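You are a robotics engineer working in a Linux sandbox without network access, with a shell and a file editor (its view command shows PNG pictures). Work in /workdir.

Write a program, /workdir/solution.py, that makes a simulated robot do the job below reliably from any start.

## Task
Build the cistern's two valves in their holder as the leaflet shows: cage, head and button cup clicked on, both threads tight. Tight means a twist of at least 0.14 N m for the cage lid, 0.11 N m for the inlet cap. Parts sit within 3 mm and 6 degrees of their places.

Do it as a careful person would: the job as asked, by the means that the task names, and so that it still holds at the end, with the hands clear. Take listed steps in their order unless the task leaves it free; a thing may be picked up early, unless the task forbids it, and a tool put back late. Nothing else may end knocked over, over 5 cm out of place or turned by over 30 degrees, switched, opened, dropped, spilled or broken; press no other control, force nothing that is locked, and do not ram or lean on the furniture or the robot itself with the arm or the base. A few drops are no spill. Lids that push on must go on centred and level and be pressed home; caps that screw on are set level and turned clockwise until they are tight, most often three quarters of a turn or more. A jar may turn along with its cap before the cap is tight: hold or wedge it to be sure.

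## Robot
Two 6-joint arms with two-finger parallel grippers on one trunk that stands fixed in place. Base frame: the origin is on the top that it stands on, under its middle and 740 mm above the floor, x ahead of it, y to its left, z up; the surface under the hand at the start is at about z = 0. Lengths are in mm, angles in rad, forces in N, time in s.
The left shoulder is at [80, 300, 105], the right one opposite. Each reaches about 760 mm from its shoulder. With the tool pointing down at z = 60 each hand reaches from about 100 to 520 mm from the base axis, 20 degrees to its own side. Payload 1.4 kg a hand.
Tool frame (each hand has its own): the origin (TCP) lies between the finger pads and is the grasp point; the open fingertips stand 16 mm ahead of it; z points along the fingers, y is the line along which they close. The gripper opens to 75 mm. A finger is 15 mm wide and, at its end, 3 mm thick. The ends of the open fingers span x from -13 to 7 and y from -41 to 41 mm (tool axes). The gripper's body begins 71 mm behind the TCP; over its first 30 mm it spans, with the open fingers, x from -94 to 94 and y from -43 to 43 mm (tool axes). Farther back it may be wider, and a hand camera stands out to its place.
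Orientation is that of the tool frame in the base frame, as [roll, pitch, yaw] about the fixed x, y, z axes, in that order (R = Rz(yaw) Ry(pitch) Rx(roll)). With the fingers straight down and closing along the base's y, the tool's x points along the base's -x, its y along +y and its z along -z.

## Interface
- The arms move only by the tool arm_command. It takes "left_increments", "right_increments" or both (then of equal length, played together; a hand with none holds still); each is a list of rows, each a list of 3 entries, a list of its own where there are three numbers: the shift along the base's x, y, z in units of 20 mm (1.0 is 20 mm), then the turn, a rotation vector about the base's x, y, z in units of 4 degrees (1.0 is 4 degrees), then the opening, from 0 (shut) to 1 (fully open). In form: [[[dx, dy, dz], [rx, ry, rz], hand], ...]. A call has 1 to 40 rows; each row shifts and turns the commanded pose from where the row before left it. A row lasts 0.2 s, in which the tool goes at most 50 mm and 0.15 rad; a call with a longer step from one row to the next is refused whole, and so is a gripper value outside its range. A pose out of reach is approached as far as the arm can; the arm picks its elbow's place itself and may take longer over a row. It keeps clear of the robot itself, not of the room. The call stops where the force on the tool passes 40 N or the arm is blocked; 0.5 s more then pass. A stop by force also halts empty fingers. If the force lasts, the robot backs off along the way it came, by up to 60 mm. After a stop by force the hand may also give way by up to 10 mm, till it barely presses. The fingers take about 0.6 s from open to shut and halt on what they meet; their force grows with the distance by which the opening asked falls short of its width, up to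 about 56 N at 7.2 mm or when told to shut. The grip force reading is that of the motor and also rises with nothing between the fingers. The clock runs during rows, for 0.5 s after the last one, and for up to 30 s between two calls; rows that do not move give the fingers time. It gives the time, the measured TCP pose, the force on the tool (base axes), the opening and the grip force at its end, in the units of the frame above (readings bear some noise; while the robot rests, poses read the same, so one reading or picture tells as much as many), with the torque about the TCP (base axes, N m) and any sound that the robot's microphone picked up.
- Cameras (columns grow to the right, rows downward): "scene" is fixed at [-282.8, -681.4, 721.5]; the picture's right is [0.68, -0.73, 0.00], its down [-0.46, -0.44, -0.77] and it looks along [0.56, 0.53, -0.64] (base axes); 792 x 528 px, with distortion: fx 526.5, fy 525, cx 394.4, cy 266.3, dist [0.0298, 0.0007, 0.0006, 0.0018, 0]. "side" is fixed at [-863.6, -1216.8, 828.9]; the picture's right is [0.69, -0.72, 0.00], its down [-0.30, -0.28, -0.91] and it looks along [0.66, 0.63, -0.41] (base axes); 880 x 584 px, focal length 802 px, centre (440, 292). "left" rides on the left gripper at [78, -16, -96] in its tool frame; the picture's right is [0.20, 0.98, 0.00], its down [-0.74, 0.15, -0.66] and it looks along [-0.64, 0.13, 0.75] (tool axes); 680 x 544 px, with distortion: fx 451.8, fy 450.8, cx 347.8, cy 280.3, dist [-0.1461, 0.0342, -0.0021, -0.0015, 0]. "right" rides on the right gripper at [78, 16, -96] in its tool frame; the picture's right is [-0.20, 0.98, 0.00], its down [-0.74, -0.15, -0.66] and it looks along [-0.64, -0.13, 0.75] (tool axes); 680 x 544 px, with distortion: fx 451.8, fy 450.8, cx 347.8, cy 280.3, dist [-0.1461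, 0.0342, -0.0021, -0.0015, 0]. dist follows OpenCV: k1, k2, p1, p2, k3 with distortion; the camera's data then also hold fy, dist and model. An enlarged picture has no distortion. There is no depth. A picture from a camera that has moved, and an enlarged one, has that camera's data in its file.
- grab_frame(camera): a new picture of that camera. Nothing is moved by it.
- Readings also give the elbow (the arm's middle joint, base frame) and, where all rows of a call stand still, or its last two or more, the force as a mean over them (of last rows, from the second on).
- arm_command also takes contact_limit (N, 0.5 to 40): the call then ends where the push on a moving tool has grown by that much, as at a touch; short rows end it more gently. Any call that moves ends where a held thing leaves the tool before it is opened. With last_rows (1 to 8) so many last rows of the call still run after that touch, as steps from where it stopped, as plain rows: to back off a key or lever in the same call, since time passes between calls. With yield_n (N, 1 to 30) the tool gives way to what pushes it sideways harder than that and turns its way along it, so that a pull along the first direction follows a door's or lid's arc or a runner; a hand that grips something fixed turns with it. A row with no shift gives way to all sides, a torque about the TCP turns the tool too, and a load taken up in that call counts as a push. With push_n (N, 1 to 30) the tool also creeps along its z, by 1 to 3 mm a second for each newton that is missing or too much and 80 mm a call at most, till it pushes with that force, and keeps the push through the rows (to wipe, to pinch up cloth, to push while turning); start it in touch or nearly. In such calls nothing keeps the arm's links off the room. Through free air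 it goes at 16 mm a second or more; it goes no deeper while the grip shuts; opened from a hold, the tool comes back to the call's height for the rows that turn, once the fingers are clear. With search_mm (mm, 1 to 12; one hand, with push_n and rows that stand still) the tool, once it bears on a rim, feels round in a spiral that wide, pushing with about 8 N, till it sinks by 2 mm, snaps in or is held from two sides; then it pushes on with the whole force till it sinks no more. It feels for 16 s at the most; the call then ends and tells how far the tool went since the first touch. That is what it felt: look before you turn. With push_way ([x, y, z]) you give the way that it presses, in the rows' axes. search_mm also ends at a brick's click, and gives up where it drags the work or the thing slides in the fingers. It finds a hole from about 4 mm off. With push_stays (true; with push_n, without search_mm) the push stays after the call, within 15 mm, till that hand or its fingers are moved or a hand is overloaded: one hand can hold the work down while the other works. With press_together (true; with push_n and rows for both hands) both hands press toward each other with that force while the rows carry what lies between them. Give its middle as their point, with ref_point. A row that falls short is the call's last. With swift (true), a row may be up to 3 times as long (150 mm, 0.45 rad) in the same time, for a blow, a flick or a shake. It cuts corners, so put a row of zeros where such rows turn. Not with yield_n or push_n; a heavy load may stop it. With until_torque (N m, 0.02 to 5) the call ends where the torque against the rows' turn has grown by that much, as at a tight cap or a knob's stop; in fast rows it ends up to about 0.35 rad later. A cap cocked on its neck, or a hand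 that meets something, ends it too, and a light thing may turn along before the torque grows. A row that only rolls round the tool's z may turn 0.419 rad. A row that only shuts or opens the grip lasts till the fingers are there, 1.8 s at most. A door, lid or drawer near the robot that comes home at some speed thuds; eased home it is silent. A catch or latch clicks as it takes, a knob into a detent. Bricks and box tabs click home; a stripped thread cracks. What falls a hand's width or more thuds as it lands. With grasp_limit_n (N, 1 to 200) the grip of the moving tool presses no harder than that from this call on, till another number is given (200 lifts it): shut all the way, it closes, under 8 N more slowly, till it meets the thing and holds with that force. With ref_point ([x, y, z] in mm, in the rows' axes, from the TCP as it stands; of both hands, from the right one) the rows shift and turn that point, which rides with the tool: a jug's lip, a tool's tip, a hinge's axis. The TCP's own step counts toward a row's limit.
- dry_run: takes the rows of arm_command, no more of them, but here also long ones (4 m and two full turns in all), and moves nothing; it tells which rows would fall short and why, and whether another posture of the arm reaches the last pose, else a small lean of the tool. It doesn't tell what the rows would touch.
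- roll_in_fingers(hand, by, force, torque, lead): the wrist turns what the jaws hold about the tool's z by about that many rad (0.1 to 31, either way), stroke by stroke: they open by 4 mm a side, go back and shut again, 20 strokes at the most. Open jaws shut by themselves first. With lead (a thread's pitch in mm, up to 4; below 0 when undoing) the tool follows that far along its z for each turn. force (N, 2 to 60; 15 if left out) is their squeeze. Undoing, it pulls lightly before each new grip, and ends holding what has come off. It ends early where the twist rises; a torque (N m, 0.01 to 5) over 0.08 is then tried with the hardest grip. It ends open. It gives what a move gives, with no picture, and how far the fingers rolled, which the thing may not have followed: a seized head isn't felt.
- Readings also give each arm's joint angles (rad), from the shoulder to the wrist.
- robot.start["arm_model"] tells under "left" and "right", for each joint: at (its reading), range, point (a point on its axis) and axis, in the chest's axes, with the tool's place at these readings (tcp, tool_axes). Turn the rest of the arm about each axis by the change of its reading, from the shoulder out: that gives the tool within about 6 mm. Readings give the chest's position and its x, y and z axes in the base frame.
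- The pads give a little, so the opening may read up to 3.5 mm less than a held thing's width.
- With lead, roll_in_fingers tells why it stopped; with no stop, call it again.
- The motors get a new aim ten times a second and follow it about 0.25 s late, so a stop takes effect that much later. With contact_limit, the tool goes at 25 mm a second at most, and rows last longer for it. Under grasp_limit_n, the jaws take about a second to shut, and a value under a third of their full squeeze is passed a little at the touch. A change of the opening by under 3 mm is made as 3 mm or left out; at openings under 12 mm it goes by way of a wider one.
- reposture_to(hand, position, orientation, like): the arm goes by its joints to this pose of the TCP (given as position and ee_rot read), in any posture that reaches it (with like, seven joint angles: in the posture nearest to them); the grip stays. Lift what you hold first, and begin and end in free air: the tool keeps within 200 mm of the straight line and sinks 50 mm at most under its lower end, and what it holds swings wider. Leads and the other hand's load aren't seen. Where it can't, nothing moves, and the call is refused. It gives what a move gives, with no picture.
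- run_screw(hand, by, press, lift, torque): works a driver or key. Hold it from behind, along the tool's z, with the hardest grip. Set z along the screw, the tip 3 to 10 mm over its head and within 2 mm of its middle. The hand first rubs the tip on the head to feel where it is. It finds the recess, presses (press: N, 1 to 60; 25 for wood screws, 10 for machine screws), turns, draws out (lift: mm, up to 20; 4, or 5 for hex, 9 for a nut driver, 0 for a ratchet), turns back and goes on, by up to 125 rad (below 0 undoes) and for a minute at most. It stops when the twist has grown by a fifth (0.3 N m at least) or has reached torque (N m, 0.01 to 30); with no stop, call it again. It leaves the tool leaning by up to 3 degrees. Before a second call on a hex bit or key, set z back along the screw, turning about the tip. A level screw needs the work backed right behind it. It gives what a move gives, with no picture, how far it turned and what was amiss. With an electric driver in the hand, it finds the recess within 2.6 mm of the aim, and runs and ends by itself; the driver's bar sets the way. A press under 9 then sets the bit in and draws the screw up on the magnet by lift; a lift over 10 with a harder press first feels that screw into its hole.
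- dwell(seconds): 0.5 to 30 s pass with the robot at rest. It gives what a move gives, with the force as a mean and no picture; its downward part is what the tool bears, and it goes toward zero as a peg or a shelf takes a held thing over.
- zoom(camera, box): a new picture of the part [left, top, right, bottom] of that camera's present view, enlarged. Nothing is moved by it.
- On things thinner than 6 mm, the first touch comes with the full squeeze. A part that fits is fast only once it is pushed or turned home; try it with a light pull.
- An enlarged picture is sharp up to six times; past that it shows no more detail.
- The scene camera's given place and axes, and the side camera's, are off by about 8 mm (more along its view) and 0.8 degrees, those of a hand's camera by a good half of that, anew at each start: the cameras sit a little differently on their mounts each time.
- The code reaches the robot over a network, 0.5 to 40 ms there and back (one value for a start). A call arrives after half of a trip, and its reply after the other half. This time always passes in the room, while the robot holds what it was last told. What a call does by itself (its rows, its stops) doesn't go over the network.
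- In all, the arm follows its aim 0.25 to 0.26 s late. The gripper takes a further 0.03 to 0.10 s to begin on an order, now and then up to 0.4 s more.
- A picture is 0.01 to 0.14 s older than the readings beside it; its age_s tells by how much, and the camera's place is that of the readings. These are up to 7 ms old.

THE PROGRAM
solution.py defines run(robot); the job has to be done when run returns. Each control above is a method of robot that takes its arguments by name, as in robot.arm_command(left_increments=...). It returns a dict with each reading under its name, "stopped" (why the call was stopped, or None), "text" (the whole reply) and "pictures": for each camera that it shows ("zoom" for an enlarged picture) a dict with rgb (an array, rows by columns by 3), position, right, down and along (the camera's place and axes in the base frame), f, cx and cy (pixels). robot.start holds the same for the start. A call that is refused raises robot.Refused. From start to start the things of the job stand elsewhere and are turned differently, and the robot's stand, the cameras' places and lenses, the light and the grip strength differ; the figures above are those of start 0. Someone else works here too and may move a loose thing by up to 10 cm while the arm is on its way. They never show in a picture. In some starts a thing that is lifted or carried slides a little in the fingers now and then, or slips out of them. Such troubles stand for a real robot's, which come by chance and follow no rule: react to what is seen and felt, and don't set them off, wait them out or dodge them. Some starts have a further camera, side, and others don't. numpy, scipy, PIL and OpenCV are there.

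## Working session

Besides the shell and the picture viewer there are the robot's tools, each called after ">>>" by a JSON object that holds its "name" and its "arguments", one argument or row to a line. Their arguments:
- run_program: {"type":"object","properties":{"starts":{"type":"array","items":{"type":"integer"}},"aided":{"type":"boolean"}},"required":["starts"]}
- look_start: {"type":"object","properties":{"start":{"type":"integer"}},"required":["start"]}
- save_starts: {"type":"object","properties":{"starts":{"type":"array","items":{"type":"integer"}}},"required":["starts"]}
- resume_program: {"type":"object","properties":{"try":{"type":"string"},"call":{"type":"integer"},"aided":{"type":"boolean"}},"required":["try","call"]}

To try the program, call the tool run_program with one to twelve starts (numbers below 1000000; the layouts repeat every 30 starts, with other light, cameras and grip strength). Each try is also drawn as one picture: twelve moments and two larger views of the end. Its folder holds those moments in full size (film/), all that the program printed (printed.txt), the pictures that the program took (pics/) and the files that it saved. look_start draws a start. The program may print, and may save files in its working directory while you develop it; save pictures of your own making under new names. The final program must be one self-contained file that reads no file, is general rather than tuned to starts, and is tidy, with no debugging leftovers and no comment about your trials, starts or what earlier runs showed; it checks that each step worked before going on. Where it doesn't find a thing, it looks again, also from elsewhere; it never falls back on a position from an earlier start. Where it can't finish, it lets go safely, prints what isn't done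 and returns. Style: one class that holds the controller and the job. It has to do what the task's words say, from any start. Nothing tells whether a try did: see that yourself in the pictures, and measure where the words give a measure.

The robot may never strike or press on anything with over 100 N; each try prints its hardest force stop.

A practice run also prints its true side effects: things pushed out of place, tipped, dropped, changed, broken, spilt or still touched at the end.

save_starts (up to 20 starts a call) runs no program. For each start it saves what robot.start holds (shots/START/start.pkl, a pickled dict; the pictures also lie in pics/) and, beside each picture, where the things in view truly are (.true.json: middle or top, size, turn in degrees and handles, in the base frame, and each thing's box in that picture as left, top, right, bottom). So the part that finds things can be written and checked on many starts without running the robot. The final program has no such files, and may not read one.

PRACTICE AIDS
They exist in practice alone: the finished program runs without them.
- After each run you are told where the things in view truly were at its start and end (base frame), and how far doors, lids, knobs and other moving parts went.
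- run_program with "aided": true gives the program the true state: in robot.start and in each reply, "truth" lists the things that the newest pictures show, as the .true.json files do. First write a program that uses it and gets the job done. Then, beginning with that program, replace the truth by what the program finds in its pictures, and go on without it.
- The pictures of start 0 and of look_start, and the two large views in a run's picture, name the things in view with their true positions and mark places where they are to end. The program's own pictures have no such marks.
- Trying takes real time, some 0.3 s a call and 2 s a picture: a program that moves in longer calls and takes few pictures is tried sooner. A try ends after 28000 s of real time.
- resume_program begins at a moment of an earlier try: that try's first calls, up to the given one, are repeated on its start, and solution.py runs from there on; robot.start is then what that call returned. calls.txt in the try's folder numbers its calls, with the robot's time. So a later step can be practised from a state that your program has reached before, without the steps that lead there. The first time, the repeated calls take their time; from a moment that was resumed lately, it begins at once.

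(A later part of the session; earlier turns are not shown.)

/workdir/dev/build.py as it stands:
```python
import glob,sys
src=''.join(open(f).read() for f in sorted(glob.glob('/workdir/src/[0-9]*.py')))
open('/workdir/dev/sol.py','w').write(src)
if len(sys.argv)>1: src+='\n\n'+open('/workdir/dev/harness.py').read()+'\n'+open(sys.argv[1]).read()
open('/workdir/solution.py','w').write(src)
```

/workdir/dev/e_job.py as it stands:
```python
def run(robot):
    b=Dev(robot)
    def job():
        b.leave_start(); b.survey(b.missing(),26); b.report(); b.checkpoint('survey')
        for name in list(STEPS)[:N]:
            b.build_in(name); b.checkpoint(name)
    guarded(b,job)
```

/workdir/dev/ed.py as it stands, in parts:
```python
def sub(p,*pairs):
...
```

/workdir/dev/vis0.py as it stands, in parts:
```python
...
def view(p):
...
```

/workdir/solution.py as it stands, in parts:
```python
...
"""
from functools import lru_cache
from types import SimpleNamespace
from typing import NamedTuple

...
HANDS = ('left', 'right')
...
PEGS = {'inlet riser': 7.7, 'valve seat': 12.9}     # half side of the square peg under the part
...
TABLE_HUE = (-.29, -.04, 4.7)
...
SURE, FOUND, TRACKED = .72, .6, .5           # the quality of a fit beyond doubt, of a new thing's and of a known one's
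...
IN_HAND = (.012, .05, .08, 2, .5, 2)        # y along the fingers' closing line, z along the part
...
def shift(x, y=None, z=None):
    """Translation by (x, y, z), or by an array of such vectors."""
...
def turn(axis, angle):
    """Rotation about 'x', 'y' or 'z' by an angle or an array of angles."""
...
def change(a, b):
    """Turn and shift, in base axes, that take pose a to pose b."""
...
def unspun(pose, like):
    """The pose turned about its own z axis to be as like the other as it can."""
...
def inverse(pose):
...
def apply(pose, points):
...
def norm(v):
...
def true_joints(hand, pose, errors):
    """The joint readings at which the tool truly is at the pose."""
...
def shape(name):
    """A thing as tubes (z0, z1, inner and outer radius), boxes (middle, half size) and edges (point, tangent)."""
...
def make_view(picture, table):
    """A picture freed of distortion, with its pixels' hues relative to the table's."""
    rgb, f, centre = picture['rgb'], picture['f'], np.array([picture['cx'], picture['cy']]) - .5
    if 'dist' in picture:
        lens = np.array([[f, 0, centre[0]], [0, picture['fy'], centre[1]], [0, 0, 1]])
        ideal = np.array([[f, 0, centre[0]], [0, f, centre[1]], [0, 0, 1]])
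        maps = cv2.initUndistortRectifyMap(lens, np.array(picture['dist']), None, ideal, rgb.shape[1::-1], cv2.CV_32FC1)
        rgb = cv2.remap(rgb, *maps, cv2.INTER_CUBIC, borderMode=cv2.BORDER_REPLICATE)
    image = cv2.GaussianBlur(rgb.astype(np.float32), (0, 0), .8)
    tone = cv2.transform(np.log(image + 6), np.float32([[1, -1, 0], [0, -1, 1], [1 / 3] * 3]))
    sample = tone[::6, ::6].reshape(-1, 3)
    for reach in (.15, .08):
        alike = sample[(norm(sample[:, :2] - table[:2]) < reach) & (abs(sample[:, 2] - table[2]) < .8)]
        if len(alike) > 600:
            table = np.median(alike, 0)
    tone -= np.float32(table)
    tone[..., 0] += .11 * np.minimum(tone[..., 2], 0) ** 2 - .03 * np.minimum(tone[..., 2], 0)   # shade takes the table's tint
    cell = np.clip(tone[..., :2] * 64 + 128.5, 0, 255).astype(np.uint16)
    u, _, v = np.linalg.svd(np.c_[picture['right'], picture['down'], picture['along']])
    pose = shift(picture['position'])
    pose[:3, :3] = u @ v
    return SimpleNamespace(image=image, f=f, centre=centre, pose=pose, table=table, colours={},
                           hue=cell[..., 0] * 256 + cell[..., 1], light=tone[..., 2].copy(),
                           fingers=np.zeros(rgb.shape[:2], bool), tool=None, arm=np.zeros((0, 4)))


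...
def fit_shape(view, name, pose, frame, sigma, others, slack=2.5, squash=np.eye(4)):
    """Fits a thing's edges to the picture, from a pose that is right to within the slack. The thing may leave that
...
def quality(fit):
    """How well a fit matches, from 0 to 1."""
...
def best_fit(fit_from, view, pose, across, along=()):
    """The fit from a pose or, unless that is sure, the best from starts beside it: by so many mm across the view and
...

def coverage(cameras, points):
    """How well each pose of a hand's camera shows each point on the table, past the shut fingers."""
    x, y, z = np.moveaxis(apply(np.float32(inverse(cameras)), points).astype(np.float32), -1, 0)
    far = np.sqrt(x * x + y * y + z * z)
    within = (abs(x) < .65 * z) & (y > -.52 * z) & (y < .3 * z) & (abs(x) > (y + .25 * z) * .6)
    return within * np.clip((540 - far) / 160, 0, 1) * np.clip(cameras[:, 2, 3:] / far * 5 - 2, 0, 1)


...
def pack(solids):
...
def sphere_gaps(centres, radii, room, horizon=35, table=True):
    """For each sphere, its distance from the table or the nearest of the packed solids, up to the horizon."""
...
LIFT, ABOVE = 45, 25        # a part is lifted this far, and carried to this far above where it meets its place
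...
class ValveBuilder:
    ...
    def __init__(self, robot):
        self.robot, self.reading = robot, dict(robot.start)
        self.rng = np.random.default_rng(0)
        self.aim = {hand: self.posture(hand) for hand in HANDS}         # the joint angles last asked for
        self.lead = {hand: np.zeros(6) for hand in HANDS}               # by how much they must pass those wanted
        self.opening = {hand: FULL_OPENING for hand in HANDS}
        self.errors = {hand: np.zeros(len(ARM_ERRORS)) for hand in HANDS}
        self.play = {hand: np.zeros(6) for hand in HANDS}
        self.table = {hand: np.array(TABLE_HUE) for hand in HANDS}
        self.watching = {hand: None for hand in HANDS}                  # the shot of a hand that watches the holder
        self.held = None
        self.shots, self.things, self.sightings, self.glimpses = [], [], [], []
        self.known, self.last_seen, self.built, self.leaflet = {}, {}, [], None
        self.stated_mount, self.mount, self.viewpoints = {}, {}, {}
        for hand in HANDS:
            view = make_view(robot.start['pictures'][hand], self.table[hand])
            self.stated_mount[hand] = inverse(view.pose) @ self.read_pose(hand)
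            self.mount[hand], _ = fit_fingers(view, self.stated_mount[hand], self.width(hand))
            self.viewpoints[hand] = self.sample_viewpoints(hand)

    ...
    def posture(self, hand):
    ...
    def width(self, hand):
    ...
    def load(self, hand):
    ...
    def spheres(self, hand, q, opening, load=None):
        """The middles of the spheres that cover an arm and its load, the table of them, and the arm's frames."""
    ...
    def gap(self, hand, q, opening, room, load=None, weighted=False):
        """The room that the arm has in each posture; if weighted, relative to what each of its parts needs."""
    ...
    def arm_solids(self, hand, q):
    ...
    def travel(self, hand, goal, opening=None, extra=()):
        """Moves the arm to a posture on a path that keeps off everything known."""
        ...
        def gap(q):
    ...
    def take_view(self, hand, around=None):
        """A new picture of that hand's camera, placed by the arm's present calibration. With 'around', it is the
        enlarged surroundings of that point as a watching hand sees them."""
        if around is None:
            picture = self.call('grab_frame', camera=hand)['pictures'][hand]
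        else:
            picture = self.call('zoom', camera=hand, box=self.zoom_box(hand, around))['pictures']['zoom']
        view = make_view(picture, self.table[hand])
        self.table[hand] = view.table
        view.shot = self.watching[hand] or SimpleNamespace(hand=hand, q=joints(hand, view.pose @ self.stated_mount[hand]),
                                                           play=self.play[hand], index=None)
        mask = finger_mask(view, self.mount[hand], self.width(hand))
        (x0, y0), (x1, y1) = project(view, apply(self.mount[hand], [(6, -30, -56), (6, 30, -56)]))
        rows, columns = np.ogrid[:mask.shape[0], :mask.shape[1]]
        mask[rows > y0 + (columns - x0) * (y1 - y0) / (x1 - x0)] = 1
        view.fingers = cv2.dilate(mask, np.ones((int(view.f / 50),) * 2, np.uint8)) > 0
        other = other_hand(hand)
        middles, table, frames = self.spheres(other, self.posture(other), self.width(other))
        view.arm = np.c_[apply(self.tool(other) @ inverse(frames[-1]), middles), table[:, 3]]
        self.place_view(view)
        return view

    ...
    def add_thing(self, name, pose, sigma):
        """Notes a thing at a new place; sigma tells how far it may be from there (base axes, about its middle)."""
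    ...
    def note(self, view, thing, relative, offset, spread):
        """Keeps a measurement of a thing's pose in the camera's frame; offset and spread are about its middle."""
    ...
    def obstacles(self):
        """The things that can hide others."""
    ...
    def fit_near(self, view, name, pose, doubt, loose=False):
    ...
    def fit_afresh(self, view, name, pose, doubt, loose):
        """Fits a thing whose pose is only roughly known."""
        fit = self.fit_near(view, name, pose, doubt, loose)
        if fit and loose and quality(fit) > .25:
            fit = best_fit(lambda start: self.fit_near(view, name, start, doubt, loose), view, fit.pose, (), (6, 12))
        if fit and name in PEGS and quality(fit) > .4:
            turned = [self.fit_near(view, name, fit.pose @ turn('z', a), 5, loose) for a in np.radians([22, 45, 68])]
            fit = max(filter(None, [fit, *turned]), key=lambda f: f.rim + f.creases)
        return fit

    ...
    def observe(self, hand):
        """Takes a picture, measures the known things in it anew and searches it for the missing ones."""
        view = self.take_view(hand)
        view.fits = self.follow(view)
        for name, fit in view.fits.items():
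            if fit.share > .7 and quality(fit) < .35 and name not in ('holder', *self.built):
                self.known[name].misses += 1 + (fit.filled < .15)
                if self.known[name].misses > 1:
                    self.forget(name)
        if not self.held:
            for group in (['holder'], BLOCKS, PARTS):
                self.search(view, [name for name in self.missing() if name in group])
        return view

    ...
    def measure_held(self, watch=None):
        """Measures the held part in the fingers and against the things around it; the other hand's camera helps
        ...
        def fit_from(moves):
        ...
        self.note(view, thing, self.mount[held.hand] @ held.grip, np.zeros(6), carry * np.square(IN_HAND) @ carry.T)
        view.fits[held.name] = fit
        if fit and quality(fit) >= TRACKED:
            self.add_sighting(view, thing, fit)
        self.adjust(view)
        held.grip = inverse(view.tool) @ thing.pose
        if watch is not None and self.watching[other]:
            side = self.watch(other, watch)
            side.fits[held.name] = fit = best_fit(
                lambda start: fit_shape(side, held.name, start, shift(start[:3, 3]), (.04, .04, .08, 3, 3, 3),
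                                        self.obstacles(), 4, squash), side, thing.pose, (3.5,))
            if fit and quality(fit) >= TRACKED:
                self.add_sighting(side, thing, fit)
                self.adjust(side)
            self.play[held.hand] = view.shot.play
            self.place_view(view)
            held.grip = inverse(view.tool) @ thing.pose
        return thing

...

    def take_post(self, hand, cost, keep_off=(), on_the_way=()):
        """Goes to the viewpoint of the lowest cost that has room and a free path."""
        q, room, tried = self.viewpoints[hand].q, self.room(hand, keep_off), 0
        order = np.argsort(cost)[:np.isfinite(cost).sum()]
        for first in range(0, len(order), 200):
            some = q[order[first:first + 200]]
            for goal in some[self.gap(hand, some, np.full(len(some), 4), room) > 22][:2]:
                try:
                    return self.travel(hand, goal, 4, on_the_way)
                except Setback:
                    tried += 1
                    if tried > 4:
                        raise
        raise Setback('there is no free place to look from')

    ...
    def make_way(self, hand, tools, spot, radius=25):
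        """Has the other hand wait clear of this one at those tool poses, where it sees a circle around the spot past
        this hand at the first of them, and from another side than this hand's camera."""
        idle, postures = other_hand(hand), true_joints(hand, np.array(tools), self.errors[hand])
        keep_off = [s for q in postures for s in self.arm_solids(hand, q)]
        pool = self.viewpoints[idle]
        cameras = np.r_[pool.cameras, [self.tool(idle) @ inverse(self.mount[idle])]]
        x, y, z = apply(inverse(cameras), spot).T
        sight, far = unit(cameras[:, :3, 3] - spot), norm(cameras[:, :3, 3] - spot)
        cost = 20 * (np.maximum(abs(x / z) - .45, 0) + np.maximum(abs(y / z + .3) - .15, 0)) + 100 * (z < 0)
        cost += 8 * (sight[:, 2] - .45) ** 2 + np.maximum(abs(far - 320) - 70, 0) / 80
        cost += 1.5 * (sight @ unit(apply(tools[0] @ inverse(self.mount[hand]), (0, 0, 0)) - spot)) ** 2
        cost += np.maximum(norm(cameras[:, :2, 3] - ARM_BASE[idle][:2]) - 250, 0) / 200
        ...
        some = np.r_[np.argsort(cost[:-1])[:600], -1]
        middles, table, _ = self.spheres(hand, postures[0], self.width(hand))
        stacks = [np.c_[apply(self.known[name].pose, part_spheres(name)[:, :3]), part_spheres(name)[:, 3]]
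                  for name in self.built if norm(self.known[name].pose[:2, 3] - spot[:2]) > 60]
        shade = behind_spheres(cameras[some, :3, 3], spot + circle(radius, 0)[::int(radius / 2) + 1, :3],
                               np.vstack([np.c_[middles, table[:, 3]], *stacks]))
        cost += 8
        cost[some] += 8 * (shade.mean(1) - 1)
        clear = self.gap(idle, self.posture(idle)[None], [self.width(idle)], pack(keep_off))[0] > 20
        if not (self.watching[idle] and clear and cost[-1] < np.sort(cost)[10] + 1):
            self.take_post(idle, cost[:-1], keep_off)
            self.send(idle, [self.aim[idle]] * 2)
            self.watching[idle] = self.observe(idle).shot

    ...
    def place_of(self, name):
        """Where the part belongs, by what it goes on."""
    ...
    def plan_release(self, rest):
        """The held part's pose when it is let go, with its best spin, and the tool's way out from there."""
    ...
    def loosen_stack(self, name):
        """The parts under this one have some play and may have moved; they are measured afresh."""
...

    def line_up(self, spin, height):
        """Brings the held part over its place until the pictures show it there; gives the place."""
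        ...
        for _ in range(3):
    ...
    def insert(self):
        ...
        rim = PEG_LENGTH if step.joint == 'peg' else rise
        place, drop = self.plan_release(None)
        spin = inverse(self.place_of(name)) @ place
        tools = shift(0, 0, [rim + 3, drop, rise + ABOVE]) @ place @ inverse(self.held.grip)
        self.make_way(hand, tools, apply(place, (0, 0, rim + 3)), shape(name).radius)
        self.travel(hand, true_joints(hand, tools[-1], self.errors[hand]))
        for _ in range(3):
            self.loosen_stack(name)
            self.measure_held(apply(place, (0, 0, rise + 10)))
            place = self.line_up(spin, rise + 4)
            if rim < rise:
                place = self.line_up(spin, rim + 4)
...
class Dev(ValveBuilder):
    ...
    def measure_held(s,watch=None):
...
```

View /workdir/start0/pics/000_scene.png

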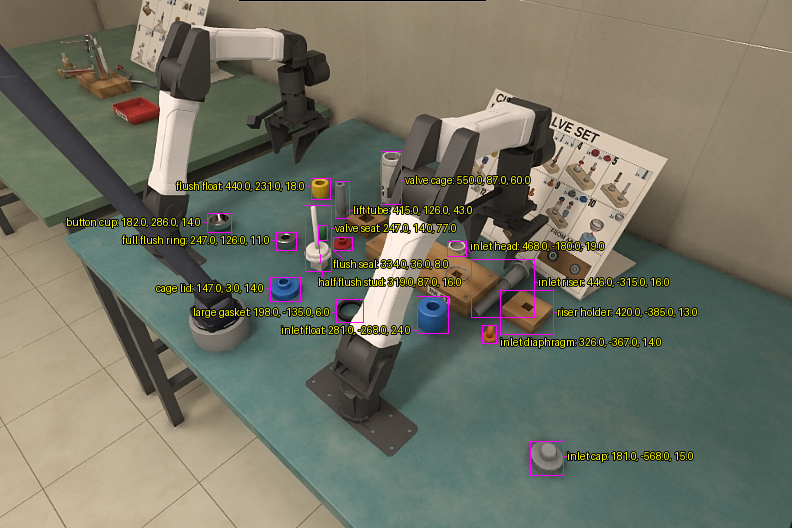

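```bash
cd /workdir/dev; export OMP_NUM_THREADS=1; python - <<'EOF'
from ed import *
sub('2',"""    sample = tone[::6, ::6].reshape(-1, 3)
    for reach in (.15, .08):
        alike = sample[(norm(sample[:, :2] - table[:2]) < reach) & (abs(sample[:, 2] - table[2]) < .8)]
        if len(alike) > 600:
""","""    sample = tone[::6, ::6].reshape(-1, 3)
    sample = sample[norm(sample[:, :2] - table[:2]) < .15]
    for reach in (.12, .07):
        alike = sample[(norm(sample[:, :2] - table[:2]) < reach) & (abs(sample[:, 2] - table[2]) < .8)]
        if len(alike) > 600:
""")
sub('4',"self.table = {hand: np.array(TABLE_HUE) for hand in HANDS}","self.tables = {hand: [np.array(TABLE_HUE)] for hand in HANDS}   # the table's hue in each picture",
 "make_view(robot.start['pictures'][hand], self.table[hand])\n","make_view(robot.start['pictures'][hand], self.tables[hand][0])\n            self.tables[hand] = [view.table]\n")
sub('5',"""        view = make_view(picture, self.table[hand])
        self.table[hand] = view.table
""","""        view = make_view(picture, np.median(self.tables[hand][:25], 0))
        self.tables[hand].append(view.table)
""",
"""        for name, fit in view.fits.items():
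            if fit.share > .7 and quality(fit) < .35 and name not in ('holder', *self.built):
""","""        for name, fit in view.fits.items():
            if fit.share > .7 and quality(fit) < .35 and name not in ('holder', *self.built) and view.shot.index is not None:
""",
"""    def take_post(self, hand, cost, keep_off=(), on_the_way=()):
        \"\"\"Goes to the viewpoint of the lowest cost that has room and a free path.\"\"\"
""","""    def take_post(self, hand, cost, keep_off=(), on_the_way=(), suits=lambda q: True):
        \"\"\"Goes to the viewpoint of the lowest cost that suits and has room and a free path.\"\"\"
""",
"""            for goal in some[self.gap(hand, some, np.full(len(some), 4), room) > 22][:2]:
""","""            for goal in islice(filter(suits, some[self.gap(hand, some, np.full(len(some), 4), room) > 22]), 2):
""",
"""        clear = self.gap(idle, self.posture(idle)[None], [self.width(idle)], pack(keep_off))[0] > 20
        if not (self.watching[idle] and clear and cost[-1] < np.sort(cost)[10] + 1):
            self.take_post(idle, cost[:-1], keep_off)
""","""
        def leaves_room(q):
            return sphere_gaps(middles, table[:, 3], pack(self.arm_solids(idle, q)), table=False).min() > 12

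        if not (self.watching[idle] and leaves_room(self.posture(idle)) and cost[-1] < np.sort(cost)[10] + 1):
            self.take_post(idle, cost[:-1], keep_off, suits=leaves_room)
""",
"middles, table, _ = self.spheres(hand, postures[0], self.width(hand))\n        stacks","middles, table, _ = self.spheres(hand, postures, np.full(len(postures), self.width(hand)), self.load(hand))\n        stacks",
"np.vstack([np.c_[middles, table[:, 3]], *stacks]))","np.vstack([np.c_[middles[0], table[:, 3]][table[:, 4] + abs(table[:, 5]) > 1], *stacks]))",
"""            side.fits[held.name] = fit = best_fit(
                lambda start: fit_shape(side, held.name, start, shift(start[:3, 3]), (.04, .04, .08, 3, 3, 3),
                                        self.obstacles(), 4, squash), side, thing.pose, (3.5,))
            if fit and quality(fit) >= TRACKED:
""","""
            def fit_aside(start):
                return fit_shape(side, held.name, start, shift(start[:3, 3]), (.04, .04, .15, 3, 3, 3), self.obstacles(), 4,
                                 squash)

            side.fits[held.name] = fit = best_fit(fit_aside, side, thing.pose, (3.5,))
            if fit and held.name in PEGS:
                side.fits[held.name] = fit = best_spin(fit_aside, fit)
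                spun = unspun(thing.pose, fit.pose)
                if norm(change(spun, thing.pose)[:3]) > .12 and quality(fit) >= TRACKED:
                    thing = self.add_thing(held.name, spun, (1, 1, 1, 100, 100, 100))
                    self.note(view, thing, inverse(view.pose) @ spun, np.zeros(6), carry * np.square(IN_HAND) @ carry.T)
            if fit and quality(fit) >= TRACKED:
""",
"""            turned = [self.fit_near(view, name, fit.pose @ turn('z', a), 5, loose) for a in np.radians([22, 45, 68])]
            fit = max(filter(None, [fit, *turned]), key=lambda f: f.rim + f.creases)
""","""            fit = best_spin(lambda start: self.fit_near(view, name, start, 5, loose), fit)
""")
sub('3',"def coverage(",'''def best_spin(fit_from, fit):
    """The best fit of a part with a square peg, from starts that are turned about its axis."""
    turned = [fit_from(fit.pose @ turn('z', angle)) for angle in np.radians([0, 22, 45, -22])]
    return max(filter(None, [fit, *turned]), key=lambda f: f.rim + f.creases)


def coverage(''')
sub('1',"from functools import lru_cache\n","from functools import lru_cache\nfrom itertools import islice\n")
sub('7',"""        place, drop = self.plan_release(None)
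        spin = inverse(self.place_of(name)) @ place
        tools = shift(0, 0, [rim + 3, drop, rise + ABOVE]) @ place @ inverse(self.held.grip)
        self.make_way(hand, tools, apply(place, (0, 0, rim + 3)), shape(name).radius)
        self.travel(hand, true_joints(hand, tools[-1], self.errors[hand]))
        for _ in range(3):
            self.loosen_stack(name)
            self.measure_held(apply(place, (0, 0, rise + 10)))
            place = self.line_up(spin, rise + 4)
""","""        spin, drop = self.bring_over(rim, rise)
        for attempt in range(3):
            if attempt:
                self.loosen_stack(name)
                self.measure_held(apply(self.place_of(name), (0, 0, rise + 10)))
            place = self.line_up(spin, rise + 4)
""",
"    def line_up(self",'''    def bring_over(self, rim, rise):
        """Brings the held part high over its place, in view of the other hand. Gives its spin on the place, and the
        height at which it is to be let go."""
        name, hand = self.held.name, self.held.hand
        for _ in range(3):
            (place, drop), grip = self.plan_release(None), self.held.grip
            spin = inverse(self.place_of(name)) @ place
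            tools = shift(0, 0, [rim + 3, drop, rise + ABOVE]) @ place @ inverse(grip)
            self.make_way(hand, tools, apply(place, (0, 0, rim + 3)), shape(name).radius)
            self.travel(hand, true_joints(hand, tools[-1], self.errors[hand]))
            self.loosen_stack(name)
            self.measure_held(apply(place, (0, 0, rise + ABOVE - 5)))
            if norm(change(grip, self.held.grip)[:3]) < .12:
                break
        return spin, drop

    def line_up(self''')
EOF
echo "N=13" >> e_job.py; python build.py e_job.py; python -c "import ast;ast.parse(open('/workdir/solution.py').read())" && echo ok
```

```text
ok
```

>>> {"name": "run_program", "arguments": {
  "starts": [0,1,3,4]
}}

```text
start 0: the program ran to its end; ended at 673 s after 712 calls; force stops 0; side effects: none; picture: runs/021_start0/film.png
truly, at the start (base frame, mm): large gasket middle [198.0, -135.0, 6.0], turned -62.0 degrees; valve seat middle [247.0, 14.0, 77.0], turned 14.0 degrees; flush seal middle [334.0, 36.0, 8.0], turned -93.0 degrees; lift tube middle [415.0, 126.0, 43.0], turned 67.0 degrees; flush float middle [440.0, 231.0, 18.0], turned -125.0 degrees; full flush ring middle [247.0, 126.0, 11.0], turned -36.0 degrees; half flush stud middle [319.0, 87.0, 16.0], turned 14.0 degrees; inlet riser middle [446.0, -315.0, 16.0], turned 94.0 degrees; inlet float middle [281.0, -268.0, 24.0], turned -86.0 degrees; inlet diaphragm middle [326.0, -367.0, 14.0], turned 156.0 degrees; valve cage middle [550.0, 87.0, 60.0], turned -113.0 degrees; cage lid middle [147.0, 3.0, 14.0], turned -155.0 degrees; button cup middle [182.0, 286.0, 14.0], turned 56.0 degrees; inlet head middle [468.0, -180.0, 19.0], turned 122.0 degrees; inlet cap middle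 [181.0, -568.0, 15.0], turned 107.0 degrees; riser holder middle [420.0, -385.0, 13.0], turned -90.0 degrees
truly, at the end (base frame, mm): large gasket middle [390.0, -105.0, 46.0], turned -29.0 degrees; valve seat middle [310.0, -73.0, 44.0], turned 161.0 degrees; flush seal middle [246.0, -69.0, 18.0], turned -83.0 degrees; lift tube middle [415.0, 126.0, 43.0], turned 67.0 degrees; flush float middle [440.0, 231.0, 18.0], turned -125.0 degrees; full flush ring middle [247.0, 126.0, 11.0], turned -36.0 degrees; half flush stud middle [319.0, 87.0, 16.0], turned 14.0 degrees; small gasket middle [391.0, -241.0, 46.0], turned 98.0 degrees; inlet riser middle [390.0, -239.0, 115.0], turned 180.0 degrees; height ring middle [390.0, -239.0, 112.0], turned 126.0 degrees; inlet float middle [281.0, -268.0, 24.0], turned -86.0 degrees; inlet diaphragm middle [326.0, -367.0, 14.0], turned 156.0 degrees; valve cage middle [550.0, 87.0, 60.0], turned -113.0 degrees; cage lid middle [147.0, 3.0, 14.0], turned -155.0 degrees; button cup middle [182.0, 286.0, 14.0], turned 56.0 degrees; inlet head middle [468.0, -180.0, 19.0], turned 122.0 degrees
Setback('flush seal')

start 1: the program ran to its end; ended at 415 s after 441 calls; force stops 0; side effects: cv riser is still touched; picture: runs/021_start1/film.png
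truly, at the start (base frame, mm): large gasket middle [439.0, -8.0, 6.0], turned -25.0 degrees; valve seat middle [575.0, -87.0, 77.0], turned 14.0 degrees; flush seal middle [185.0, -280.0, 8.0], turned 12.0 degrees; lift tube middle [160.0, 65.0, 43.0], turned 37.0 degrees; flush float middle [233.0, -199.0, 18.0], turned 161.0 degrees; full flush ring middle [486.0, -188.0, 11.0], turned -62.0 degrees; half flush stud middle [74.0, -108.0, 16.0], turned 153.0 degrees; small gasket middle [216.0, -353.0, 5.0], turned 52.0 degrees; inlet riser middle [475.0, -504.0, 16.0], turned -174.0 degrees; height ring middle [242.0, -640.0, 7.0], turned -179.0 degrees; inlet float middle [286.0, -279.0, 24.0], turned 101.0 degrees; inlet diaphragm middle [467.0, -756.0, 14.0], turned 159.0 degrees; valve cage middle [204.0, -94.0, 28.0], turned 176.0 degrees; cage lid middle [431.0, 186.0, 14.0], turned 175.0 degrees; button cup middle [327.0, -44.0, 14.0], turned -118.0 degrees; inlet head middle [331.0, -564.0, 19.0], turned -142.0 degrees
truly, at the end (base frame, mm): large gasket middle [390.0, -254.0, 46.0], turned -64.0 degrees; valve seat middle [575.0, -87.0, 77.0], turned 14.0 degrees; flush seal middle [185.0, -280.0, 8.0], turned 12.0 degrees; lift tube middle [160.0, 65.0, 43.0], turned 37.0 degrees; flush float middle [233.0, -199.0, 18.0], turned 161.0 degrees; full flush ring middle [486.0, -188.0, 11.0], turned -62.0 degrees; half flush stud middle [74.0, -108.0, 16.0], turned 153.0 degrees; small gasket middle [389.0, -390.0, 46.0], turned 36.0 degrees; inlet riser middle [388.0, -388.0, 140.0], turned -2.0 degrees; height ring middle [242.0, -640.0, 7.0], turned -179.0 degrees; inlet float middle [286.0, -279.0, 24.0], turned 101.0 degrees; inlet diaphragm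 middle [467.0, -756.0, 14.0], turned 159.0 degrees; valve cage middle [204.0, -94.0, 28.0], turned 176.0 degrees; cage lid middle [431.0, 186.0, 14.0], turned 175.0 degrees; button cup middle [327.0, -44.0, 14.0], turned -118.0 degrees; inlet head middle [331.0, -564.0, 19.0], turned -142.0 degrees
Setback('inlet riser')

start 3: the program ran to its end; ended at 137 s after 108 calls; force stops 0; side effects: none; picture: runs/021_start3/film.png
truly, at the start (base frame, mm): large gasket middle [295.0, -40.0, 6.0], turned 132.0 degrees; valve seat middle [543.0, 148.0, 77.0], turned 83.0 degrees; flush seal middle [168.0, -253.0, 8.0], turned -92.0 degrees; lift tube middle [239.0, -250.0, 43.0], turned -3.0 degrees; flush float middle [86.0, -6.0, 18.0], turned 170.0 degrees; full flush ring middle [105.0, -88.0, 11.0], turned 76.0 degrees; half flush stud middle [269.0, 259.0, 16.0], turned -83.0 degrees; small gasket middle [230.0, -184.0, 5.0], turned 126.0 degrees; inlet riser middle [268.0, -463.0, 16.0], turned 145.0 degrees; height ring middle [204.0, -25.0, 7.0], turned 171.0 degrees; inlet float middle [180.0, -566.0, 24.0], turned 122.0 degrees; inlet diaphragm middle [388.0, -539.0, 14.0], turned 10.0 degrees; valve cage middle [368.0, 229.0, 28.0], turned -173.0 degrees; cage lid middle [385.0, 121.0, 14.0], turned -143.0 degrees; button cup middle [285.0, 104.0, 14.0], turned -107.0 degrees; inlet head middle [150.0, -450.0, 19.0], turned -175.0 degrees
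truly, at the end (base frame, mm): large gasket middle [389.0, -154.0, 47.0], turned 115.0 degrees; valve seat middle [543.0, 148.0, 77.0], turned 83.0 degrees; flush seal middle [168.0, -253.0, 8.0], turned -92.0 degrees; lift tube middle [239.0, -250.0, 43.0], turned -3.0 degrees; flush float middle [86.0, -6.0, 18.0], turned 170.0 degrees; full flush ring middle [105.0, -88.0, 11.0], turned 76.0 degrees; half flush stud middle [269.0, 259.0, 16.0], turned -83.0 degrees; small gasket middle [391.0, -290.0, 46.0], turned 116.0 degrees; inlet riser middle [268.0, -463.0, 16.0], turned 145.0 degrees; height ring middle [204.0, -25.0, 7.0], turned 171.0 degrees; inlet float middle [180.0, -566.0, 24.0], turned 122.0 degrees; inlet diaphragm middle [388.0, -539.0, 14.0], turned 10.0 degrees; valve cage middle [368.0, 229.0, 28.0], turned -173.0 degrees; cage lid middle [385.0, 121.0, 14.0], turned -143.0 degrees; button cup middle [285.0, 104.0, 14.0], turned -107.0 degrees; inlet head middle [150.0, -450.0, 19.0], turned -175.0 degrees
Setback('inlet riser')

start 4: the program ran to its end; ended at 374 s after 411 calls; force stops 0; side effects: cv riser is still touched; picture: runs/021_start4/film.png
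truly, at the start (base frame, mm): large gasket middle [212.0, 576.0, 6.0], turned 11.0 degrees; valve seat middle [540.0, 519.0, 77.0], turned 18.0 degrees; flush seal middle [247.0, 148.0, 8.0], turned 154.0 degrees; lift tube middle [477.0, 267.0, 43.0], turned 103.0 degrees; flush float middle [103.0, 453.0, 18.0], turned -133.0 degrees; full flush ring middle [295.0, 689.0, 11.0], turned -129.0 degrees; half flush stud middle [58.0, 595.0, 16.0], turned 113.0 degrees; small gasket middle [200.0, 355.0, 5.0], turned -61.0 degrees; inlet riser middle [262.0, 289.0, 16.0], turned 27.0 degrees; height ring middle [168.0, 167.0, 7.0], turned 31.0 degrees; inlet float middle [386.0, -22.0, 24.0], turned 98.0 degrees; inlet diaphragm middle [178.0, 82.0, 14.0], turned -26.0 degrees; valve cage middle [355.0, 589.0, 28.0], turned 162.0 degrees; cage lid middle [577.0, 698.0, 14.0], turned -132.0 degrees; button cup middle [260.0, 441.0, 14.0], turned 35.0 degrees; inlet head middle [283.0, 50.0, 19.0], turned -54.0 degrees
truly, at the end (base frame, mm): large gasket middle [390.0, 346.0, 46.0], turned -15.0 degrees; valve seat middle [540.0, 519.0, 77.0], turned 18.0 degrees; flush seal middle [247.0, 148.0, 8.0], turned 154.0 degrees; lift tube middle [477.0, 267.0, 43.0], turned 103.0 degrees; flush float middle [103.0, 453.0, 18.0], turned -133.0 degrees; full flush ring middle [295.0, 689.0, 11.0], turned -129.0 degrees; half flush stud middle [58.0, 595.0, 16.0], turned 113.0 degrees; small gasket middle [389.0, 210.0, 46.0], turned -132.0 degrees; inlet riser middle [389.0, 211.0, 155.0], turned 3.0 degrees; height ring middle [168.0, 167.0, 7.0], turned 31.0 degrees; inlet float middle [386.0, -22.0, 24.0], turned 98.0 degrees; inlet diaphragm middle [178.0,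 82.0, 14.0], turned -26.0 degrees; valve cage middle [355.0, 589.0, 28.0], turned 162.0 degrees; cage lid middle [577.0, 698.0, 14.0], turned -132.0 degrees; button cup middle [260.0, 441.0, 14.0], turned 35.0 degrees; inlet head middle [283.0, 50.0, 19.0], turned -54.0 degrees
Setback('inlet riser')
```

```bash
cd /workdir/runs; cut -c1-170 021_start0/out.txt | grep -v '^[0-9]* *lower' | head -120
```

```text
20 known float 3 0.95 [441 221  18]; block 3 0.95 [ 406 -396   13]; riser 2 0.76 [ 434 -327   16]; head 4 0.91 [ 459 -191   19]; block 3 0.96 [416  36  13]; cage 4 0.84 [
20 CHECKPOINT survey t37 c7
20 plan large gasket cost 0.4 right h11 t25 open 31 rest None
29 gripped 7.00 7.00 42.30
31  held r 0.93 dg 0.6d 2.5 
34  held r 0.89 lz 0.90 dg 0.1d 1.5 off 0.2d -0.4 1.3 26.9
37  held r 0.81 lz 0.78 dg 0.1d 1.2 off 0.0d -1.2 0.3 6.2
42  held r 0.88 lz 0.79 dg 0.1d 0.6 off 0.0d -0.1 -0.0 7.1
43   lay [ 0.8 -3.4  5.5] [0.2 1.  0. ]
44   lay [ 0.2 -2.8  1.3] [0.2 1.  0. ]
45   lay [1.  2.7 0.4] [0.2 1.  0. ]
46   lay [1.5 1.9 1.2] [0.2 1.  0. ]
47   lay [1.5 1.  1.2] [0.2 1.  0. ]
47 down 1.47 0.00
51 check 0.83 0.82
51   off deg[-0.7 -0.2  0. ] mm[0.8 1.1 1.4]
51 CHECKPOINT large gasket t73 c10
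51 plan small gasket cost 1.5 right h10 t25 open 32 rest None
59 gripped 8.50 8.00 11.20
61  held r 0.89 dg 1.5d 1.6 
64  held r 0.92 lz 0.83 dg 0.5d 1.3 off 0.8d -1.7 0.3 26.3
69  held r 0.90 lz 0.74 dg 0.2d 0.2 off 0.2d 0.5 0.2 6.5
70   lay [-1.2  1.1  5. ] [ 0.9 -0.4  0. ]
71   lay [-2.2  2.1  0. ] [ 0.9 -0.4  0. ]
72   lay [ 1.  -0.5  1.3] [ 0.9 -0.4  0. ]
73   lay [0.4 0.1 1.6] [ 0.9 -0.4  0. ]
74   lay [0.1 0.4 1.6] [ 0.9 -0.4  0. ]
74 down 1.66 0.00
78 check 0.81 0.78
78   off deg[-0.2  0.4 -0. ] mm[ 1.2 -0.8  1.5]
78 CHECKPOINT small gasket t103 c12
78 plan inlet riser cost 6.2 right h71 t-75 open 50 rest (array([ 218., -208.]), array([-0.7,  0.7, -0.1]))
87 gripped 25.00 26.40 37.50
89  held r 0.80 dg 1.1d 1.2 
94  held r 0.84 dg 0.8d 0.7 
99 plan inlet riser cost 3.7 right h116 t75 open 45 rest None
106 gripped 20.00 21.00 33.80
108  held r 0.93 dg 0.9d 1.5 
112  held r 0.91 lz 0.69 dg 3.7d 0.4 off 1.0d -1.6 0.1 53.9
118  held r 0.87 lz 0.66 dg 0.4d 0.8 off 0.6d 0.9 1.1 35.0
121  held r 0.87 lz 0.68 dg 0.2d 0.2 off 0.3d 0.2 0.4 36.5
124  held r 0.90 lz 0.72 dg 0.2d 0.1 off 0.1d 0.4 -0.6 25.2
149  held r 0.86 lz 0.68 dg 0.6d 1.7 off 0.3d -1.8 -2.2 39.1
154  held r 0.89 lz 0.68 dg 0.2d 0.4 off 0.2d 1.2 -1.4 36.3
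161  held r 0.90 lz 0.69 dg 0.3d 0.4 off 0.2d 1.1 0.1 35.7
165  held r 0.90 lz 0.72 dg 4.3d 0.3 off 0.1d 0.7 0.4 24.8
171  held r 0.91 lz 0.72 dg 1.8d 0.1 off 0.4d 0.3 0.4 25.4
175  held r 0.90 lz 0.71 dg 2.7d 0.0 off 0.3d 0.3 0.3 25.2
200  held r 0.88 lz 0.69 dg 3.5d 1.8 off 0.3d 0.2 -2.7 40.3
205  held r 0.86 lz 0.68 dg 1.0d 0.5 off 0.2d 1.0 -0.6 36.1
208  held r 0.88 lz 0.67 dg 0.7d 0.2 off 0.2d 0.5 -1.3 37.1
211  held r 0.90 lz 0.67 dg 0.6d 0.1 off 0.1d 0.2 -1.4 35.5
216  held r 0.89 lz 0.72 dg 0.5d 0.2 off 0.3d 0.4 0.1 24.9
246 SETBACK inlet riser it does not go on
249  held r 0.84 dg 0.4d 0.5 
252  held r 0.84 lz 0.68 dg 0.3d 0.8 off 0.9d 2.4 -4.6 58.8
257  held r 0.87 lz 0.67 dg 0.8d 0.5 off 0.7d 0.7 0.2 34.5
265  held r 0.90 lz 0.71 dg 0.4d 0.3 off 0.5d 2.1 0.2 28.7
273  held r 0.88 lz 0.71 dg 5.3d 0.5 off 0.2d 0.4 -0.7 22.9
281  held r 0.88 lz 0.74 dg 19.7d 1.9 off 0.5d 0.1 0.2 23.8
315  held r 0.90 lz 0.69 dg 11.1d 4.0 off 1.9d 0.2 -4.9 41.8
321  held r 0.88 lz 0.68 dg 1.6d 2.6 off 1.4d 0.1 2.5 36.0
326  held r 0.87 lz 0.68 dg 2.0d 0.5 off 0.4d -0.2 -0.6 34.7
329  held r 0.90 lz 0.70 dg 0.5d 0.5 off 0.1d 1.1 0.2 35.2
335  held r 0.87 lz 0.69 dg 1.2d 0.4 off 0.3d 0.8 -0.5 26.7
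373  held r 0.87 lz 0.69 dg 0.4d 0.4 off 0.3d -1.2 -2.0 40.0
377  held r 0.89 lz 0.70 dg 0.2d 0.3 off 0.1d 0.5 -0.8 36.3
385  held r 0.87 lz 0.71 dg 0.2d 0.4 off 0.6d 2.1 0.5 28.1
390  held r 0.88 lz 0.72 dg 0.7d 0.0 off 0.2d 0.4 -0.4 25.6
428 SETBACK inlet riser it does not go on
431  held r 0.90 dg 0.2d 0.1 
433  held r 0.73 dg 6.7d 9.7 
439 plan inlet riser cost 3.3 right h100 t-60 open 45 rest None
447 gripped 20.00 21.00 36.60
449  held r 0.88 dg 0.2d 0.4 
455  held r 0.86 lz 0.73 dg 4.9d 0.4 off 0.7d -2.2 0.2 56.3
459  held r 0.81 lz 0.66 dg 2.2d 0.3 off 0.1d 2.0 0.8 36.0
462  held r 0.82 lz 0.68 dg 0.8d 0.2 off 0.3d 1.0 1.3 36.8
465  held r 0.82 lz 0.70 dg 0.4d 0.2 off 0.1d 0.9 1.5 37.2
473  held r 0.84 lz 0.38 dg 0.1d 0.5 off 0.2d 1.2 0.2 28.0
477  held r 0.86 lz 0.34 dg 0.0d 0.2 off 0.3d 1.0 0.2 26.5
485 down -0.17 0.00
489 check 0.78 0.28
489   off deg[-0.5 -0.2 -0. ] mm[ 0.6 -0.1 -0.3]
489 CHECKPOINT inlet riser t455 c46
489 plan valve seat cost 0.5 right h93 t35 open 34 rest None
498 gripped 9.00 10.20 36.50
500  held r 0.86 dg 0.2d 0.7 
503  held r 0.84 lz 0.73 dg 1.6d 0.2 off 0.4d -0.2 -0.6 57.5
510  held r 0.86 lz 0.70 dg 0.4d 0.0 off 0.1d 0.2 -0.8 36.7
516  held r 0.85 lz 0.72 dg 0.6d 0.0 off 0.1d -0.1 -0.2 25.7
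547 down 0.40 0.00
551 check 0.78 0.78
551   off deg[ 0.2  0.1 -0. ] mm[ 0.4 -0.4  0.4]
551 CHECKPOINT valve seat t511 c51
551 plan height ring cost 2.2 right h8 t45 open 58 rest None
560 gripped 32.50 33.80 16.50
562  held r 0.81 dg 1.4d 0.1 
565  held r 0.92 lz 0.87 dg 0.9d 0.4 off 0.9d -1.6 -0.0 131.2
570  held r 0.93 lz 0.89 dg 0.1d 0.6 off 0.2d 0.0 0.2 108.0
578 down 20.63 20.00
582 check 0.79 0.80
582   off deg[0.3 0.5 0. ] mm[0.1 0.1 0.6]
582 CHECKPOINT height ring t542 c54
582 plan flush seal cost 1.9 right h11 t45 open 43 rest None
592 gripped 13.20 18.60 6.40
594 forget flush seal
594 SETBACK flush seal the fingers missed it
596 plan flush seal cost 2.0 right h11 t45 open 43 rest None
607 gripped 18.50 18.60 0.10
609  held r 0.84 dg 0.5d 1.2 
615  held r 0.86 lz 0.87 dg 0.4d 3.0 off 0.5d 2.6 1.3 128.0
618  held r 0.88 lz 0.92 dg 0.1d 1.1 off 0.2d 1.1 -1.8 105.6
621  held r 0.88 lz 0.89 dg 0.1d 0.0 off 0.1d -0.3 0.1 105.6
647  held r 0.86 lz 0.91 dg 0.0d 0.2 off 0.2d -0.7 0.5 110.1
652  held r 0.85 lz 0.91 dg 0.2d 0.1 off 0.1d -0.7 0.4 106.2
676  held r 0.85 lz 0.91 dg 0.3d 0.8 off 0.3d -0.4 -0.0 110.2
680  held r 0.86 lz 0.91 dg 0.2d 0.6 off 0.3d -0.4 0.3 105.3
703 SETBACK flush seal it does not go on
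706  held r 0.85 dg 0.8d 0.2 
```

```bash
cd /workdir/dev; cat cr.py mv.py hv.py lg.py; sed -n '/^124 /,/^149 /p' ../runs/021_start0/out.txt | cut -c1-100; sed -n '/^516 /,/^547 /p' ../runs/021_start0/out.txt | cut -c1-100;  sed -n '/^621 /,/^647 /p' ../runs/021_start0/out.txt | cut -c1-100
```

```text
# cr.py RUN cols size n:x,y,half[,gain] ... crops of overlay (n) or raw (Rn) pictures
import sys
from replay import *
R=Replay(sys.argv[1]); ims=[]; S=int(sys.argv[3])
for a in sys.argv[4:]:
    n,_,c=a.partition(':'); x,y,h,*g=map(float,c.split(',')) if c else (340,250,250)
    im=pic(R.byn[int(n[1:])]['file'])['rgb'] if n[0]=='R' else cv2.imread(glob.glob(R.dir+'/v/%04d*'%int(n))[0])[:,:,::-1]
    k=S/2/h; im=cv2.warpAffine(np.ascontiguousarray(im),np.float32([[k,0,S/2-k*x],[0,k,S/2-k*y]]),(S,S),flags=cv2.INTER_CUBIC)
    ims.append(np.uint8(255*(im/255)**(1/g[0])) if g else im)
mont(ims,[a.split(':')[0] for a in sys.argv[4:]],int(sys.argv[2]),S)
import sys; from mont import *
run=sys.argv[1]; run=glob.glob(f'/workdir/runs/{run}*')[0] if '/' not in run else run
a,b=(int(sys.argv[2]),int(sys.argv[3])) if len(sys.argv)>3 else (0,9999)
fs=[f for f in sorted(glob.glob(run+'/v/*.jpg')) if a<=int(f.split('/')[-1][:4])<=b]
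if len(sys.argv)>4: fs=[f for f in fs if f.endswith(tuple(x+'.jpg' for x in sys.argv[4].split(',')))]
n=len(fs); cols=2 if n<=4 else 3 if n<=9 else 4 if n<=16 else 6 if n<=36 else 8; w=min(680,1640//cols)
mont([cv2.imread(f)[:480,:,::-1] for f in fs],[f.split('/')[-1][:-4] for f in fs],cols,w,w*480//680); print(n)
# hv.py cols size RUN:n ... crops around the held part (n = picture call); suffix f draws the fit
from replay import *
Rs={}; ims=[]; S=int(sys.argv[2])
for a in sys.argv[3:]:
    run,ns=a.split(':'); R=Rs.setdefault(run,Replay(run))
    for n in ns.split(','):
        b,v=at(run,int(n.rstrip('f')),R); name=b.held.name; pose=b.held_pose()
        uv=project(v,apply(inverse(v.pose)@pose,shape(name).edges[:,:3]))
        if n[-1]=='f':
            f=best_fit(lambda p:fit_shape(v,name,p,shift(p[:3,3]),(.05,.05,.08,3,3,3),[],4),v,pose,(3.5,)); ims.append(show(v,name,f,S)); continue
        c=(uv.max(0)+uv.min(0))/2; k=S/np.ptp(uv,axis=0).max()/1.25
        im=cv2.warpAffine(v.image,np.float32([[k,0,S/2-k*c[0]],[0,k,S/2-k*c[1]]]),(S,S),flags=cv2.INTER_CUBIC); ims.append(np.uint8(255*np.clip(im/255,0,1)**.75))
mont(ims,[n for a in sys.argv[3:] for n in a.split(':')[1].split(',')],int(sys.argv[1]),S)
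import sys,pickle,glob
from sol import *
np.set_printoptions(precision=1,suppress=True,linewidth=200)
run=glob.glob(f'/workdir/runs/{sys.argv[1]}*')[0]; a,b=int(sys.argv[2]),int(sys.argv[3])
for l in pickle.load(open(run+'/log.pkl','rb')):
    if a<=l['n']<=b:
        r=l['r']; k=l['args']
        if l['control']!='arm_command': print(l['n'],l['control'],k.get('camera')); continue
        h='left' if 'left_increments' in k else 'right'; rows=k[h+'_increments']
        aim=forward(h,l['aim'][h]); p=np.array(r[h+'_position'])
        print(l['n'],'/'.join(l['where'][-4:-1]),h[0],len(rows),'pos',p,'aim-pos',aim[:3,3]-p,'F',np.array(r[h+'_ft_force']),'w %.1f/%.0f g%.0f'%(r[h+'_width'],rows[-1][2]*75,r[h+'_grip_force']),r['stopped'] or '')
124  held r 0.90 lz 0.72 dg 0.2d 0.1 off 0.1d 0.4 -0.6 25.2
125   lower [ 0.1 -0.  22.6]
126   lower [ 0.7 -0.9 20.9]
127   lower [ 1.8 -0.3 20.1]
131   lower [-0.5 -0.4 21.8]
132   lower [ 0.8 -0.8 20.4]
135   lower [-0.4 -1.1 20.9]
136   lower [ 0.4 -1.4 20.6]
138   lower [-0.2  1.1 20.8]
139   lower [ 1.2 -0.1 19.7]
141   lower [ 0.4 -0.5 21.6]
142   lower [ 0.1 -0.9 20.6]
145   lower [ 1.4 -0.9 21. ]
146   lower [ 2.8 -1.3 19.5]
149  held r 0.86 lz 0.68 dg 0.6d 1.7 off 0.3d -1.8 -2.2 39.1
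516  held r 0.85 lz 0.72 dg 0.6d 0.0 off 0.1d -0.1 -0.2 25.7
517   lower [-0.5 -0.3 20.9]
518   lower [-0.   0.4 19.3]
519   lower [-0.1  0.1 19.3]
521   lower [ 0.2  0.2 19.5]
522   lower [ 0.1  0.3 19.3]
524   lower [ 0.2  0.1 19.6]
525   lower [ 0.1  0.5 19.1]
530   lower [ 0.1  0.4 19.3]
531   lower [ 0.5 -0.5 19.1]
533   lower [-0.1  0.7 17.8]
534   lower [-0.1  0.6 14.5]
535   lower [0.  1.4 4.1]
536   lower [0.7 0.4 4. ]
543   lower [ 0.5 -0.1  1.3]
544   lower [ 0.4 -0.1  1. ]
547 down 0.40 0.00
621  held r 0.88 lz 0.89 dg 0.1d 0.0 off 0.1d -0.3 0.1 105.6
622   lower [  0.4   0.5 101.7]
623   lower [ 0.7  0.6 99.2]
624   lower [ 2.4  1.1 98.8]
628   lower [ 1.2 -0.5 98.9]
629   lower [ 2.8  1.6 99. ]
632   lower [ 0.2  1.  99.2]
633   lower [ 1.9  0.1 98.4]
635   lower [ 1.5 -0.3 98.7]
636   lower [ 2.   0.8 98.5]
638   lower [ 1.9  0.9 98.6]
639   lower [ 2.5  1.1 98.7]
643   lower [-0.2  0.5 98.8]
644   lower [ 0.7  0.8 98.8]
647  held r 0.86 lz 0.91 dg 0.0d 0.2 off 0.2d -0.7 0.5 110.1
```

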